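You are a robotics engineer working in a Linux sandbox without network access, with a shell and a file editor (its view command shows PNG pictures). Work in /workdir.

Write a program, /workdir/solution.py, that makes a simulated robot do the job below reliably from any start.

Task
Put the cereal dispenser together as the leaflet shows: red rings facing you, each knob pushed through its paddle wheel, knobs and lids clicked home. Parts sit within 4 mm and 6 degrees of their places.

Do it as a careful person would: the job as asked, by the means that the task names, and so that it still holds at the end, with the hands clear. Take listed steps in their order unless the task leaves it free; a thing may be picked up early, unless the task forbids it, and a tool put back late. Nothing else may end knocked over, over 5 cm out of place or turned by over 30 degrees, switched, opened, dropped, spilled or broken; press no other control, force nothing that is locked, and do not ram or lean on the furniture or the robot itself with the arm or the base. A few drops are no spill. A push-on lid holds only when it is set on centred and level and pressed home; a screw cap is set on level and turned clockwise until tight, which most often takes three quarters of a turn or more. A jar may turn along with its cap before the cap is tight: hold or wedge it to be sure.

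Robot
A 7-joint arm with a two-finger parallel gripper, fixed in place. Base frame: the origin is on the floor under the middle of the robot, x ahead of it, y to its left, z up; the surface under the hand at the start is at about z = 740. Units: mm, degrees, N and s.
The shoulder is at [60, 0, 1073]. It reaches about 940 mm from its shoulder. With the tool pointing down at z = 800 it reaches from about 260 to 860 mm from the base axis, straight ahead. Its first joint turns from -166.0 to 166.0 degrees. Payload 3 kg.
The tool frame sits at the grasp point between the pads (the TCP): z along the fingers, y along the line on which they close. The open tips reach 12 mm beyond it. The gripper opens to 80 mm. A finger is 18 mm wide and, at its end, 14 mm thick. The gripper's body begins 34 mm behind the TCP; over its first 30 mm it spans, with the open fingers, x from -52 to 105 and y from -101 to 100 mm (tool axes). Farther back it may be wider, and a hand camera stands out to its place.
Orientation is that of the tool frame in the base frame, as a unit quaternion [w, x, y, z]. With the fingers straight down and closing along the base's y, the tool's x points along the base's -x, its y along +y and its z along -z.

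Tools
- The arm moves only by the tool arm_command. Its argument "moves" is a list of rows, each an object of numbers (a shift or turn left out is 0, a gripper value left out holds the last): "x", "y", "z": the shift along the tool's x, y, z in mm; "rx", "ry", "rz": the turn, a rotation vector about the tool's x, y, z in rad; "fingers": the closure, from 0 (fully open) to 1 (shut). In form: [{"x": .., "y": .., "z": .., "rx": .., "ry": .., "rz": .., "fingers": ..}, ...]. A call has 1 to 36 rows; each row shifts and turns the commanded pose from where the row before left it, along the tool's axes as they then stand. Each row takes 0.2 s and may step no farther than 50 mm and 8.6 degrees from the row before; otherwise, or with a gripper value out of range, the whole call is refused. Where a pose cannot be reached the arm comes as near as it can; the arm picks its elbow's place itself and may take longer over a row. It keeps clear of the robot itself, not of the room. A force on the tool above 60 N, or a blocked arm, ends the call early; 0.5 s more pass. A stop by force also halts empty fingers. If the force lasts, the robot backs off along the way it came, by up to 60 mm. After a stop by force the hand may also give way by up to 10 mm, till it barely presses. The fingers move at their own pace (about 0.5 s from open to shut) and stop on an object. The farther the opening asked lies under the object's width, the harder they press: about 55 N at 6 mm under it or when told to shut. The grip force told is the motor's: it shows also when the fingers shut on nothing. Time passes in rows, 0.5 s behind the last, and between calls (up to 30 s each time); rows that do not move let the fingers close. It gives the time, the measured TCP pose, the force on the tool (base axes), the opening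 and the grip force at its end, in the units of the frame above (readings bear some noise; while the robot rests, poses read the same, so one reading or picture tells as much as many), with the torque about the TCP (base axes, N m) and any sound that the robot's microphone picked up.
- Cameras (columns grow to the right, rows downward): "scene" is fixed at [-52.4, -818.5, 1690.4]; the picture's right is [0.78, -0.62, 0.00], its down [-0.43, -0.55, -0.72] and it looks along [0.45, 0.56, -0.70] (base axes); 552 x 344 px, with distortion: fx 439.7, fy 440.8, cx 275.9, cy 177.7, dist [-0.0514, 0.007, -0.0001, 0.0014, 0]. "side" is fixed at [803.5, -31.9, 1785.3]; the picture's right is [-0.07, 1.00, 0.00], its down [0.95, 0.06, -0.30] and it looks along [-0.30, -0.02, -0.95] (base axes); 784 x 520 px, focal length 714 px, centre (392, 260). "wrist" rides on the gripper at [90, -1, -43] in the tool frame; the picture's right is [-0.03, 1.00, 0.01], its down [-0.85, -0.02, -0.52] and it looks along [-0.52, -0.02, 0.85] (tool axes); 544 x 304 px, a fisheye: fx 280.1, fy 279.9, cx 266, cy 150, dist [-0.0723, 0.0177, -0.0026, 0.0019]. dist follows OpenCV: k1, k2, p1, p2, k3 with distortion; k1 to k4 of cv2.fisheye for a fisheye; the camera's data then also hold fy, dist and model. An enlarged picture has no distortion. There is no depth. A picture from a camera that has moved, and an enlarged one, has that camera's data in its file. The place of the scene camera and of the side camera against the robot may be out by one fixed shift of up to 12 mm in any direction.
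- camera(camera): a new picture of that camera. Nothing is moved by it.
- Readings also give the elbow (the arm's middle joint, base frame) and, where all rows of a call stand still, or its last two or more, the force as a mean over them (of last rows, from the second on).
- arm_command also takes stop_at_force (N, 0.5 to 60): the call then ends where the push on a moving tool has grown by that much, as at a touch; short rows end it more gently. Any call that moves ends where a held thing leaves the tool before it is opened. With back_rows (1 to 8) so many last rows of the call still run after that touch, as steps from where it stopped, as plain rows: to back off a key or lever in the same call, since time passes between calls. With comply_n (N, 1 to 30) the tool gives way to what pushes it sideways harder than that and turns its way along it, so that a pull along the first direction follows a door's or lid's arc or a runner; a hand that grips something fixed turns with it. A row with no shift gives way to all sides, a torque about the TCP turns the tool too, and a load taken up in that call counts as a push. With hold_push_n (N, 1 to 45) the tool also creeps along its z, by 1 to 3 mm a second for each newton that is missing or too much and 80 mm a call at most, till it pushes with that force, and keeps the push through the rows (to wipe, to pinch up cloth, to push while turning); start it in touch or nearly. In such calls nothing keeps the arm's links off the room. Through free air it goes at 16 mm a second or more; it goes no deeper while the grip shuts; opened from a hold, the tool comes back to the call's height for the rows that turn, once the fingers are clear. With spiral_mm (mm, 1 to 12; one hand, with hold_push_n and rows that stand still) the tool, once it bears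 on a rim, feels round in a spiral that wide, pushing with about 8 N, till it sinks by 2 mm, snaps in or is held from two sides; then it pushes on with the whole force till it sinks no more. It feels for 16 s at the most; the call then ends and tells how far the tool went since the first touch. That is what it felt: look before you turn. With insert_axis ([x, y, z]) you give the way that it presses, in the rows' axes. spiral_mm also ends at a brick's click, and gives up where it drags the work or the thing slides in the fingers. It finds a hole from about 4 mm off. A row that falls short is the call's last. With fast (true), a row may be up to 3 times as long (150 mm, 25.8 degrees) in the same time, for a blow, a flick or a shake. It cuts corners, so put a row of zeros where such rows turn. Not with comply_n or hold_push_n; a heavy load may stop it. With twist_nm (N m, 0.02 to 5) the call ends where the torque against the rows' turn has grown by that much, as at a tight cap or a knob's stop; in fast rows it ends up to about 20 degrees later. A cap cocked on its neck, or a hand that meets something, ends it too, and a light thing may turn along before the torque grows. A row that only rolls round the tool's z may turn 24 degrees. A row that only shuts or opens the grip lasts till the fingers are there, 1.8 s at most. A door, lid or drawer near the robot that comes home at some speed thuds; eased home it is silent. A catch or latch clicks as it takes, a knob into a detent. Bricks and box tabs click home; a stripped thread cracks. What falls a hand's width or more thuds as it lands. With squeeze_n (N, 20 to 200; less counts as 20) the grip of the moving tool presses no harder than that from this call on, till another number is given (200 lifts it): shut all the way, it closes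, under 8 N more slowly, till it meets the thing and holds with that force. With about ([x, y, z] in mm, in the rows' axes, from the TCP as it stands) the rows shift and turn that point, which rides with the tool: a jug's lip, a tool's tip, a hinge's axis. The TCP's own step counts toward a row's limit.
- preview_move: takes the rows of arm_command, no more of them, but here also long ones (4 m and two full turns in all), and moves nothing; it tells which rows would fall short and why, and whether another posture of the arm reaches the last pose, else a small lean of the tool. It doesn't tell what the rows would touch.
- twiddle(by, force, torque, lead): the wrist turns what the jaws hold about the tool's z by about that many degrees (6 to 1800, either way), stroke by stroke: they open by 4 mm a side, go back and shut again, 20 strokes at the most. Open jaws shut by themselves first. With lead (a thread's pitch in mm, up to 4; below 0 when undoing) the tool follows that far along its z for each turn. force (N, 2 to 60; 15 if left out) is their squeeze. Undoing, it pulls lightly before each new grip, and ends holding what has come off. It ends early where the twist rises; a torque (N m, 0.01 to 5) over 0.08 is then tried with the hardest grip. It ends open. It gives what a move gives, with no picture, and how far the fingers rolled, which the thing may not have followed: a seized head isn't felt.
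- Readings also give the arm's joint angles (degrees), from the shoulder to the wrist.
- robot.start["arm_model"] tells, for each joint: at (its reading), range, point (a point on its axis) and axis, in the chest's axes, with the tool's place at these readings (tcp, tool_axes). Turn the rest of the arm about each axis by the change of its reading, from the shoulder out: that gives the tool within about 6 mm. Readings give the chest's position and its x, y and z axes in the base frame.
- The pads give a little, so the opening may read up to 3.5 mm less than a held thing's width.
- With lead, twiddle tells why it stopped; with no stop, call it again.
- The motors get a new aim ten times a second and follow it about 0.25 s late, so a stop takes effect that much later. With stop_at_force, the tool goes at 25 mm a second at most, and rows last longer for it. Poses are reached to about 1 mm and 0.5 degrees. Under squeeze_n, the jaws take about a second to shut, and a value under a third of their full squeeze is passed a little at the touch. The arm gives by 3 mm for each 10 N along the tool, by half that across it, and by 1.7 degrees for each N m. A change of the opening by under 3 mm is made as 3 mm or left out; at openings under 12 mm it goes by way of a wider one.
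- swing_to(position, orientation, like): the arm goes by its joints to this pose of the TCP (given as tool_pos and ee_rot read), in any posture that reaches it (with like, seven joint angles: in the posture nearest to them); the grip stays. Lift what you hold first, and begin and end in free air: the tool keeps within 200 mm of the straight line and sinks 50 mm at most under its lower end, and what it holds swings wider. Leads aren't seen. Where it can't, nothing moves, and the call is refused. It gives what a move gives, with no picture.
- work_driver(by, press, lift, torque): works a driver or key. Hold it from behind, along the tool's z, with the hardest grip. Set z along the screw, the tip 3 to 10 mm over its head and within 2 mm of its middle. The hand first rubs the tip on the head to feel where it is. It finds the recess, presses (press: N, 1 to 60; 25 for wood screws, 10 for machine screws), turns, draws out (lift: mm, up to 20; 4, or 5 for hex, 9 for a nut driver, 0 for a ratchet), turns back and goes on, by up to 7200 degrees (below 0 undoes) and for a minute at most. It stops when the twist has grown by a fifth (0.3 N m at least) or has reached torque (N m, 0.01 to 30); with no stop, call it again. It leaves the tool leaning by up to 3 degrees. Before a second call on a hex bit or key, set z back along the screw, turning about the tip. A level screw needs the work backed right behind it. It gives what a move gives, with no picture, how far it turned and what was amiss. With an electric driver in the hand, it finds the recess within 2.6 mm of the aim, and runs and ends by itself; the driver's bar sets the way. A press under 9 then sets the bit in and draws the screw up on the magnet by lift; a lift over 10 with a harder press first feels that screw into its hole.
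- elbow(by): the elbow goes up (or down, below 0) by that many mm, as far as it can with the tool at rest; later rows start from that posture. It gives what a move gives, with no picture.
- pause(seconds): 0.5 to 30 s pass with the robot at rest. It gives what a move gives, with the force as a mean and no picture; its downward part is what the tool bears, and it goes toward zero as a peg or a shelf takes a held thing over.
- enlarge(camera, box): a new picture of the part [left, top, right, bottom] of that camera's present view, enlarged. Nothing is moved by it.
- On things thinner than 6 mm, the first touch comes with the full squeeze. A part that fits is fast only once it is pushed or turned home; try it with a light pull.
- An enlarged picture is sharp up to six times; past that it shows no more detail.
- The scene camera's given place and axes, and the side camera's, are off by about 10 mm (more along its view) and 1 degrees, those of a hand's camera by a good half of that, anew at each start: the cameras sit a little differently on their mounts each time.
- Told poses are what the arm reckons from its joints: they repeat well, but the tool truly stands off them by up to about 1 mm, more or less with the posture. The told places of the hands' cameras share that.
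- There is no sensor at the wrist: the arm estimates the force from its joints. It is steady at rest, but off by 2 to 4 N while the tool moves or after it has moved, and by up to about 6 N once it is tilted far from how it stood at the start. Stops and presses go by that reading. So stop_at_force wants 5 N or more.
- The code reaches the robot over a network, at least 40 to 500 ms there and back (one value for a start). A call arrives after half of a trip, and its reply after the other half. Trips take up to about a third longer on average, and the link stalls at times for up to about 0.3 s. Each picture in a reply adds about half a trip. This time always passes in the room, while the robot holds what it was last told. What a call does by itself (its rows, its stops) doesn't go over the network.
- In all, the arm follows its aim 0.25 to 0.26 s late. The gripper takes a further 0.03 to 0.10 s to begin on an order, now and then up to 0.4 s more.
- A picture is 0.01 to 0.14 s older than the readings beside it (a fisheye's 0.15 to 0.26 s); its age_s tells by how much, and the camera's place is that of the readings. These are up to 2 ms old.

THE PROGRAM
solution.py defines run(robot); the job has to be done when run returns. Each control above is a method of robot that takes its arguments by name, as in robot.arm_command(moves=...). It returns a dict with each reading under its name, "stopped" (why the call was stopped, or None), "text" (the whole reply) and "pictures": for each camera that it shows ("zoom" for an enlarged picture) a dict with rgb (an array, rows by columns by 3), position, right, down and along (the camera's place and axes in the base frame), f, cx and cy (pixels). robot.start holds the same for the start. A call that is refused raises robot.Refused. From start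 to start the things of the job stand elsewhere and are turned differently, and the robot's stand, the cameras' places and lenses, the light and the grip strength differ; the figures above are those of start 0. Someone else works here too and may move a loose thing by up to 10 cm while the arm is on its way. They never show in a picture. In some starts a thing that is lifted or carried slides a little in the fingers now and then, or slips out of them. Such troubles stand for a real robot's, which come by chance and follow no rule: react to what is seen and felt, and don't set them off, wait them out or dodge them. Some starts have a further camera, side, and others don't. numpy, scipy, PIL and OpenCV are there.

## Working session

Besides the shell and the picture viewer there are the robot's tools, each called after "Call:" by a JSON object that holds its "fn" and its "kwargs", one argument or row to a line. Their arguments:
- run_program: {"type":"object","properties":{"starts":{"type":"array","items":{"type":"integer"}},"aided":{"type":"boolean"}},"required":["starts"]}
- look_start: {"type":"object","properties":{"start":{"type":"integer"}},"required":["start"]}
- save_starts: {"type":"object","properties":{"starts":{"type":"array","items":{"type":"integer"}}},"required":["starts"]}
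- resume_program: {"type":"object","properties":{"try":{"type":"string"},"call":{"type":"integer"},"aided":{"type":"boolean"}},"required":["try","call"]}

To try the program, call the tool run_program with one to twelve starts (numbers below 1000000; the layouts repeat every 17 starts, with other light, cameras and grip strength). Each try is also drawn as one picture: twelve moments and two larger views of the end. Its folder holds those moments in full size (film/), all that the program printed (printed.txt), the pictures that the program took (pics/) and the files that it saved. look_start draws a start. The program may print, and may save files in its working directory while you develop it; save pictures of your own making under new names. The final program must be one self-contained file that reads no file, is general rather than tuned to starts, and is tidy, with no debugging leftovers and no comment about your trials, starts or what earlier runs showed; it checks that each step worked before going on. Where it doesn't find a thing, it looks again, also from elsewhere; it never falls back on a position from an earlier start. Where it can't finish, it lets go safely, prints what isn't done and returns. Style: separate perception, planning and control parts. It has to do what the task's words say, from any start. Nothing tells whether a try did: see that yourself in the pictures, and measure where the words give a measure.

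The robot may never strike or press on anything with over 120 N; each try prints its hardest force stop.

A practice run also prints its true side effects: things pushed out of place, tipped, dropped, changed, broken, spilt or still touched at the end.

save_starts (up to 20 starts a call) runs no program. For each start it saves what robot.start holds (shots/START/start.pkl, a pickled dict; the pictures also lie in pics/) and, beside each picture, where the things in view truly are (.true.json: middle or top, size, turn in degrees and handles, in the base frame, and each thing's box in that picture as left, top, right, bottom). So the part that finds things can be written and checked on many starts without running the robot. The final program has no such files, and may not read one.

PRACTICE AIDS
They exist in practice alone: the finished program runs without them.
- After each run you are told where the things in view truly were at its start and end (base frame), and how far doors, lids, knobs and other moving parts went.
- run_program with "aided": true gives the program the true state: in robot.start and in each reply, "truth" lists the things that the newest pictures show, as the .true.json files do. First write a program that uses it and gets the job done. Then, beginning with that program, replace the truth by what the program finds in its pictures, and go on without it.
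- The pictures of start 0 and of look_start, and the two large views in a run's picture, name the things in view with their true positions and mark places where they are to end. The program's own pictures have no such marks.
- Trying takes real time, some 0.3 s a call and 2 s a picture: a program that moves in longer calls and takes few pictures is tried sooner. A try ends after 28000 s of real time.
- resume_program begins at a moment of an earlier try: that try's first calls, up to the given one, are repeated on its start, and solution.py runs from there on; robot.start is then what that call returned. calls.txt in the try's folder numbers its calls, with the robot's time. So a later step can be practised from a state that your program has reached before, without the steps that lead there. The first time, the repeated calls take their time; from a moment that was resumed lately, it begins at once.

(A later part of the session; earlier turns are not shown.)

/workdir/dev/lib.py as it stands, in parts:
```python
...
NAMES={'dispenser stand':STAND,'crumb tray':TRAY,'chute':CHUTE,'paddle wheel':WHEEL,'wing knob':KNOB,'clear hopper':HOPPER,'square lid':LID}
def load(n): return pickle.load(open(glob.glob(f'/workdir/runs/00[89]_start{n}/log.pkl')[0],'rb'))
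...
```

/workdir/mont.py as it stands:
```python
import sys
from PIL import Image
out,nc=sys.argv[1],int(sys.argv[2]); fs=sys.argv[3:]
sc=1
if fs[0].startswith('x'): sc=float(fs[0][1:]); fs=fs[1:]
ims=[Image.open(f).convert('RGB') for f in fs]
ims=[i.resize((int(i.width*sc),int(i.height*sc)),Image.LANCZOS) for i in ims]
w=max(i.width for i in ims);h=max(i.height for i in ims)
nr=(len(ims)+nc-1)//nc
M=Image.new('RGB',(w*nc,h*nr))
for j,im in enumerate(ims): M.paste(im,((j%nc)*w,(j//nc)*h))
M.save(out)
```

View /workdir/runs/023_start7/film.png

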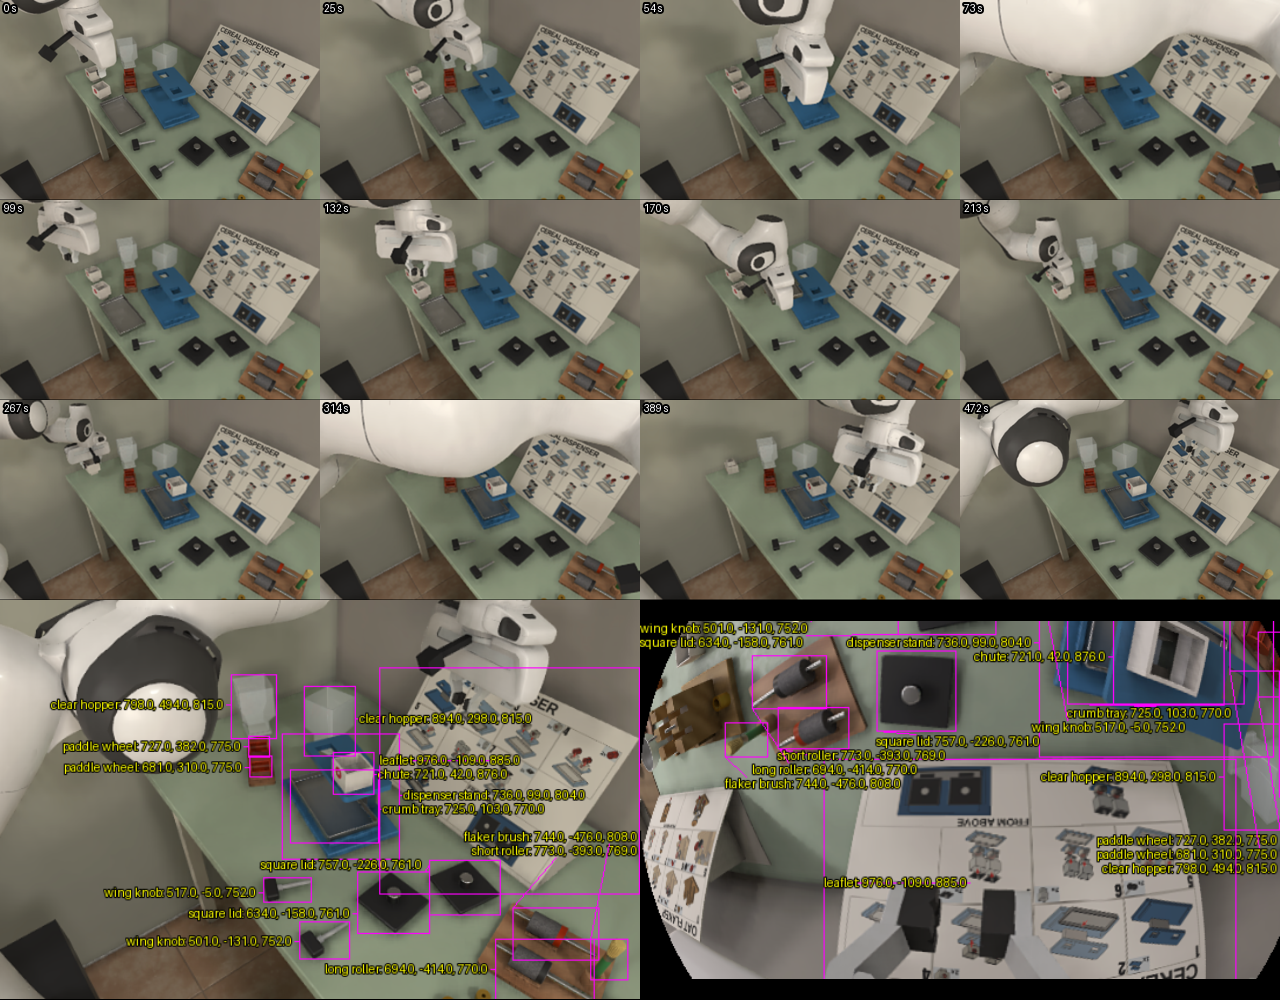

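```bash
cd /workdir && for f in runs/0{1[6-9],2}*/log.txt; do grep -H -B2 -A0 'left the tool' $f | sed 's/runs.//; s/.log.txt//' | cut -c1-120; done; python - <<'EOF'
import cv2,glob,numpy as np
ims=[]
for s in (15,5):
    im=cv2.imread(f'runs/023_start{s}/film.png'); ims.append(im[600:,:640])
cv2.imwrite('v/m.png',np.hstack(ims))
EOF
```

```text
020_start1-  490 t618 pick/rise arm_c  [536.3, 395.2, 820.0] F [-0.7, 0.1, -1.7] w 40.9 
020_start1-  491 t619 bring/travel arm_c  [536.2, 395.3, 849.8] F [-1.1, -0.1, -2.2] w 40.9 
020_start1:  492 t621 bring/travel swing  [673.8, 227.9, 936.6] F [0.2, 0.1, 0.1] w 0.0 heard: thud | stopped: the held 
020_start8-  459 t828 put_down/travel arm_c stop12 [715.9, 522.5, 925.6] F [-1.0, -0.9, -2.2] w 3.2 
020_start8-    o114 hopper* sup 0.86 [ 0.7  0.1  1.  -0.   1.2 -0.2] at [759.9 527.2 785.5] 5.7
020_start8:  462 t832 put_down arm_c  [718.0, 514.0, 904.7] F [-0.6, 1.4, 0.8] w 0.0 stopped in row 3: the held thing le
021_start1-  354 t472 install/pick arm_c  [689.4, -116.9, 771.2] F [-0.1, 0.8, 2.9] w 20.2 
021_start1-  355 t473 pick/rise arm_c  [688.9, -116.6, 815.2] F [0.0, 0.6, -1.3] w 20.2 
021_start1:  356 t476 bring/travel arm_c  [689.3, -116.4, 1055.7] F [-1.4, 0.9, -1.4] w 0.0 heard: thud | stopped in row
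021_start15-  172 t276 install/pick arm_c stop8 [342.7, 496.0, 796.7] F [-0.2, -0.1, 1.2] w 63.0 
021_start15-  173 t278 install/pick arm_c  [342.6, 495.8, 796.3] F [-0.4, 0.0, 1.2] w 52.2 
021_start15:  174 t279 pick/rise arm_c  [342.5, 496.2, 841.3] F [-1.4, 0.2, 1.0] w 0.0 stopped in row 3: the held thing 
--
021_start15-  298 t460 install/pick arm_c stop8 [371.1, 574.9, 796.8] F [-2.4, 1.6, 2.2] w 63.0 
021_start15-  299 t462 install/pick arm_c  [371.1, 574.9, 796.7] F [-2.4, 1.4, 2.5] w 52.2 
021_start15:  300 t463 pick/rise arm_c  [370.5, 575.1, 842.0] F [-1.5, 0.4, 0.8] w 0.0 stopped in row 3: the held thing 
021_start8-  353 t648 install/pick arm_c  [534.8, -50.6, 760.3] F [-1.9, -1.1, 1.2] w 23.7 
021_start8-  354 t650 pick/rise arm_c  [534.3, -50.8, 805.2] F [-0.6, -1.2, -0.4] w 23.7 
021_start8:  355 t652 bring/travel arm_c  [534.2, -51.2, 1044.3] F [-2.7, -0.5, 1.4] w 0.0 heard: thud | stopped in row 
023_start15-  233 t394 install/pick arm_c  [573.0, 362.3, 858.8] F [-0.9, 0.8, 2.3] w 2.8 
023_start15-  234 t395 pick/rise arm_c  [572.5, 362.2, 903.4] F [-2.0, 0.6, 0.4] w 2.8 
023_start15:  235 t397 hover/travel arm_c  [572.7, 362.5, 964.4] F [-1.4, 1.4, 3.1] w 0.0 heard: thud | stopped in row 2
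023_start5-  180 t276 install/pick arm_c  [375.6, 370.2, 772.4] F [0.2, 2.0, 0.7] w 46.0 
023_start5-  181 t277 pick/rise arm_c  [375.0, 369.4, 817.1] F [0.4, 1.0, -1.6] w 46.0 
023_start5:  182 t279 bring/travel arm_c  [376.0, 368.9, 907.4] F [-0.8, 1.8, 0.7] w 0.0 stopped in row 3: the held thin
023_start7-  172 t265 install/pick arm_c  [583.6, 488.1, 796.5] F [-1.2, -2.8, -0.5] w 59.5 
023_start7-  173 t267 pick/rise arm_c  [584.3, 487.7, 840.7] F [0.7, -1.0, -0.9] w 59.5 
023_start7:  174 t269 bring/travel arm_c  [583.5, 487.8, 931.6] F [-0.3, 0.3, -0.4] w 0.0 heard: thud | stopped in row 3
```

View /workdir/v/m.png

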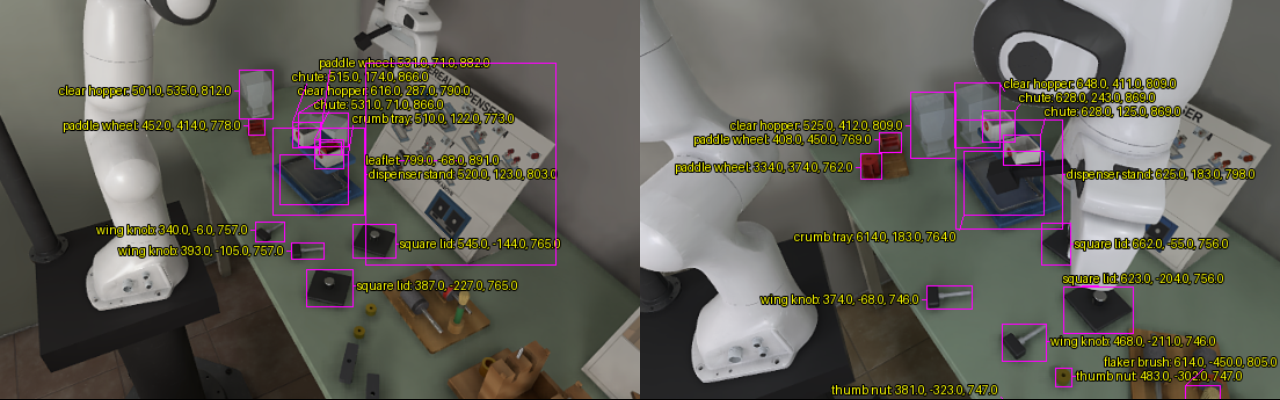

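```bash
cd /workdir && ls runs | tail -3 && grep -c failed src/i_planner.py && cp -r src old/src_023
ls dev; ls runs/023_start7/pics | wc -l; ls runs/023_start7/pics | tail -5; cat runs/023_start7/pics/$(ls runs/023_start7/pics | grep json | tail -1)
```

```text
023_start6
023_start7
023_start9
2
b_shape_measure.py
base0.py
cal.pkl
dump.py
ends.pkl
lib.py
measure.py
ov.sh
sift_ba.py
sub.py
sum.sh
t_cal.py
t_col.py
t_det.py
t_end.py
t_plan.py
t_survey.py
t_wall.py
tail.py
x_knob.py
x_wedge.py
184
347_zoom.png
350_zoom.json
350_zoom.png
353_zoom.json
353_zoom.png
{"position": [699.6, -117.4, 1149.3], "right": [0.1596, 0.9848, -0.0689], "down": [0.8578, -0.1038, 0.5035], "along": [0.4886, -0.1395, -0.8613], "f": 1686.0, "cx": 285.9, "cy": 262.7, "age_s": 0.23}
```

```bash
cd /workdir && sed -n 343,349p runs/023_start6/log.txt | cut -c1-150; sed -n 42,49p runs/023_start9/log.txt | cut -c1-190;  sed -n 215,219p runs/023_start3/log.txt | cut -c1-150; grep "knob sup" runs/023_start3/log.txt | sed -n 1,8p| cut -c1-120; cat dev/t_det.py; python - <<'EOF'
import json
d=json.load(open('shots/0/pics/000_scene.true.json')) if __import__('os').path.exists('shots/0/pics/000_scene.true.json') else None
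for t in (d if isinstance(d,list) else d.get('things',[])):
    if t['name'] in('wheel rest','chute'): print(t)
EOF
```

```text
  416 t682 install/pick arm_c  [703.4, -242.8, 762.8] F [0.7, -1.4, 0.8] w 20.2 
  417 t684 pick/rise arm_c  [703.1, -241.9, 807.6] F [1.7, -0.4, -2.1] w 20.2 
  418 t686 bring/travel arm_c  [703.4, -242.2, 958.0] F [3.1, 0.9, -1.2] w 20.2 
  419 t688 bring/travel swing  [627.7, -94.6, 1116.1] F [2.1, -0.5, -1.7] w 20.2 
    o91 hopper sup 0.44 [ 0.2 -0.3  1.3  0.   0.  -0. ] at [697.  -59.4 875.4] -8.9
!! SETBACK bring/sight the hopper is not where it was
  422 t691 withdraw arm_c  [627.6, -94.2, 1161.3] F [2.7, 1.8, -1.9] w 20.2 
  80 t110 hover/travel swing  [354.9, -48.1, 851.8] F [0.8, 0.0, -0.1] w 79.8 
    o11 crumb tray sup 0.51 [ 0.3  0.9 -0.3  0.   0.  -0.2] at [374.5  51.3 749.6] 11.7
  83 t114 install/pick arm_c  [354.9, -48.2, 851.9] F [0.9, 0.2, 0.1] w 14.0 
  84 t117 pick/creep arm_c stop8 [354.9, -47.1, 788.2] F [0.6, -0.4, 0.2] w 14.0 
    o12 crumb tray sup 0.36 [ 0.4  0.3 -0.   0.   0.   0.1] at [374.9  51.7 749.6] 11.8
  87 t121 install/pick arm_c stop8 [355.1, -45.9, 777.6] F [0.6, -1.1, -0.6] w 14.0 stopped in row 6: the force on the tool changed by as much as was asked; th
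!! SETBACK install/pick the fingers missed the crumb tray
  88 t122 withdraw arm_c  [355.8, -46.6, 822.4] F [0.9, 0.1, -1.1] w 14.0 
  271 t381 hover/travel swing  [513.2, -79.0, 870.1] F [0.5, -0.3, -1.4] w 79.9 
  272 t383 hover/travel arm_c stop12 [513.3, -78.9, 840.1] F [0.0, 0.4, -0.1] w 79.9 
    o54 wing knob sup 0.14 [-0.5  0.1  0.6  0.   0.   2.3] at [510.6 -78.1 750.9] -12.1
!! SETBACK pick/sight the wing knob is not where it was
  275 t385 withdraw arm_c  [512.8, -78.6, 885.4] F [0.4, 0.2, 0.1] w 79.9 
    o11 wing knob sup 0.73 [ 0.5  0.3 -0.2  0.   0.   0.6] at [511.  -78.3 750.3] -14.4
    o12 wing knob sup 0.72 [ 0.5 -0.5 -0.4  0.   0.   1.3] at [ 526.2 -161.1  750.1] -18.6
    o54 wing knob sup 0.14 [-0.5  0.1  0.6  0.   0.   2.3] at [510.6 -78.1 750.9] -12.1
    o60 wing knob sup 0.72 [ 0.6 -0.1 -0.   0.   0.   1.4] at [ 526.5 -160.9  750.5] -18.6
    o61 wing knob sup 0.70 [0.6 0.4 0.  0.  0.  0.9] at [423.2 -83.  750.6] -14.7
    o62 wing knob sup 0.78 [ 0.6 -0.9  1.1  0.   0.  -0. ] at [423.6 -84.1 751.6] -14.7
    o63 wing knob sup 0.76 [0.  0.1 0.2 0.  0.  0. ] at [423.6 -84.  751.8] -14.7
    o69 wing knob sup 0.91 [ 0.5  0.2  0.9 -0.2  0.8 -0. ] at [719.7  55.5 887.4] -13.3
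exec(open('/workdir/dev/lib.py').read())
cal=pickle.load(open('/tmp/cal.pkl','rb'))
kinds=[eval(k) for k in sys.argv[1].split(',')]
for n in map(int,sys.argv[2:]):
    d=load(n); T=true_scene(d['truth']); views=[]; E=cal[n]['E']; mount=cal[n]['mount']@E
    for l in d['log']:
        if l['tag']!='survey': continue
        p=Picture(l['pic'])
        for a in (0,180): p.cover(FINGER_BULK,inv(mount)@turn('z',a)@shift(y=l['w']/2))
        views.append((p,p.told@E))
    out=f'{n:2d} v{len(views)} '; t0=time.time()
    for k in kinds:
        ms=plan_matches(views,k,T,10); tr=[p for p in T.parts if p.kind is k]; R=[]
        for sc,m in ms:
            f=fit([Sight(p,k.shape,lambda v,c=c:T.sized(inv(c)@m@upright([v[0],v[1],0],v[2])),[(STAND.shape,T.sized(inv(c)@T.parts[0].pose))]) for p,c in views],[6,6,6])
            R.append((sc*f.support,sc,f.support,m@upright([*f.values[:2],0],f.values[2])))
        R.sort(key=lambda r:-r[0])
        out+='| '+k.name[-5:]+' '
        for p in tr:
            c=[(round(norm((m[3]-p.pose)[:2,3])/8),i) for i,m in enumerate(R)]; _,i=min(c); e=norm((R[i][3]-p.pose)[:2,3])
            out+=f"{R[i][1]*100:.0f}/{R[i][2]*100:.0f}#{i}({e:.0f},{wrap(heading(R[i][3])-heading(p.pose),k.symmetry):.0f}) "
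        fs=[m for m in R if all(norm((m[3]-p.pose)[:2,3])>40 for p in tr)]
        if fs: out+=f'F{fs[0][1]*100:.0f}/{fs[0][2]*100:.0f} '
    print(out,f'{time.time()-t0:.1f}s')
{'name': 'chute', 'centre': [417.0, 179.0, 770.0], 'size': [56.0, 60.0, 56.0], 'yaw': -95.0, 'tilt': 90, 'foot_top_z': [740.0, 800.0], 'box': [186, 136, 211, 163]}
{'name': 'chute', 'centre': [461.0, 256.0, 770.0], 'size': [56.0, 60.0, 56.0], 'yaw': -74.0, 'tilt': 90, 'foot_top_z': [740.0, 800.0], 'box': [184, 120, 210, 141]}
{'name': 'wheel rest', 'centre': [547.0, 205.0, 746.0], 'size': [151.0, 60.0, 13.0], 'yaw': -93.0, 'tilt': 0, 'foot_top_z': [740.0, 753.0], 'box': [210, 128, 247, 154]}
```

```bash
cd /workdir && grep "tray sup" runs/023_start9/log.txt | cut -c1-120; python mont.py v/m.png 2 x1 runs/023_start9/o011.jpg runs/023_start9/o012.jpg
```

```text
    o6 crumb tray sup 0.50 [-1.  -0.7 -0.7  0.   0.   0. ] at [374.5  50.4 750. ] 11.9
    o11 crumb tray sup 0.51 [ 0.3  0.9 -0.3  0.   0.  -0.2] at [374.5  51.3 749.6] 11.7
    o12 crumb tray sup 0.36 [ 0.4  0.3 -0.   0.   0.   0.1] at [374.9  51.7 749.6] 11.8
    o20 crumb tray sup 0.49 [-1.1  0.4 -1.2  0.   0.   0. ] at [374.9  52.3 749.5] 11.9
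    o25 crumb tray sup 0.42 [-0.2 -0.6  0.3  0.   0.  -0.2] at [374.9  51.6 749.8] 11.7
    o26 crumb tray sup 0.45 [-1.4 -1.7  1.   0.   0.   0. ] at [373.8  49.7 750.9] 11.7
    o28 crumb tray sup 0.52 [-0.4 -0.9 -0.6  0.4  0.1  0.5] at [541.2  92.2 766. ] 12.7
```

View /workdir/v/m.png

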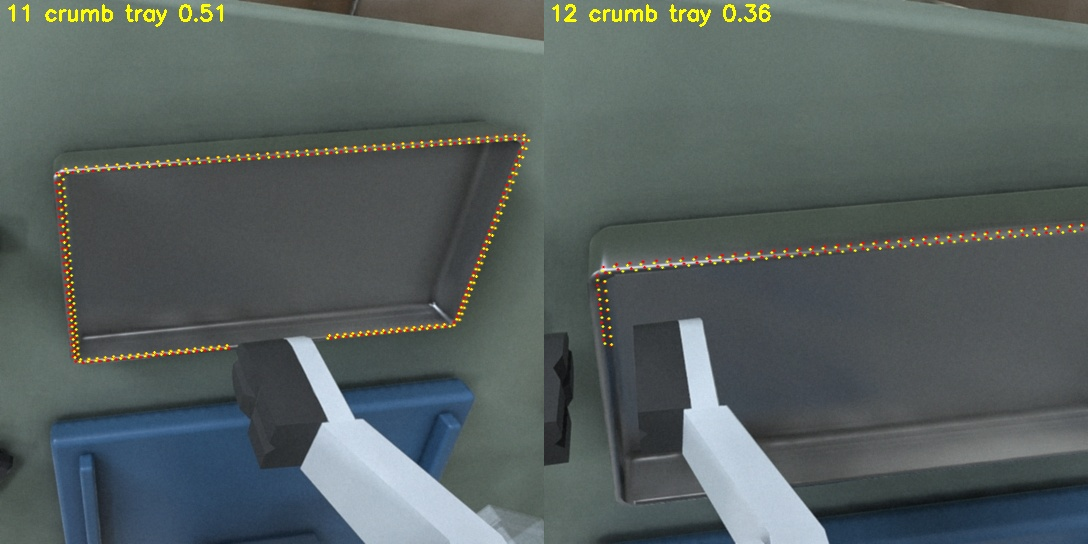

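```bash
cd /workdir && python - <<'EOF'
exec(open('dev/lib.py').read())
for n in (9,15,0,5,16):
    t=load(n)['truth']; s=[x for x in t if x['name']=='dispenser stand'][0]['size'][0]/250
    print(n,s,{x['name'][-5:]:np.round(np.array(x['size'])/s,1).tolist() for x in t if x['name'] in NAMES})
EOF
```

```text
9 0.936 {'stand': [250.0, 154.9, 115.4], ' tray': [199.8, 110.0, 18.2], 'chute': [55.6, 59.8, 55.6], 'wheel': [44.9, 43.8, 45.9], 'opper': [85.5, 85.5, 134.6], ' knob': [41.7, 16.0, 80.1], 'e lid': [87.6, 87.6, 34.2]}
15 0.932 {'stand': [250.0, 154.5, 114.8], ' tray': [199.6, 109.4, 18.2], 'chute': [55.8, 60.1, 55.8], 'wheel': [45.1, 44.0, 46.1], 'opper': [85.8, 85.8, 135.2], ' knob': [41.8, 16.1, 80.5], 'e lid': [88.0, 88.0, 34.3]}
0 1.004 {'stand': [250.0, 155.4, 115.5], ' tray': [200.2, 110.6, 17.9], 'chute': [55.8, 59.8, 55.8], 'wheel': [44.8, 44.8, 45.8], 'opper': [85.7, 85.7, 135.5], ' knob': [41.8, 15.9, 80.7], 'e lid': [87.6, 87.6, 33.9]}
5 1.052 {'stand': [250.0, 154.9, 115.0], ' tray': [199.6, 110.3, 18.1], 'chute': [56.1, 59.9, 56.1], 'wheel': [44.7, 44.7, 45.6], 'opper': [85.6, 85.6, 135.0], ' knob': [41.8, 16.2, 80.8], 'e lid': [87.5, 87.5, 34.2]}
16 1.08 {'stand': [250.0, 155.6, 114.8], ' tray': [200.0, 110.2, 17.6], 'chute': [56.5, 60.2, 56.5], 'wheel': [45.4, 44.4, 46.3], 'opper': [86.1, 86.1, 135.2], ' knob': [41.7, 15.7, 80.6], 'e lid': [88.0, 88.0, 34.3]}
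```

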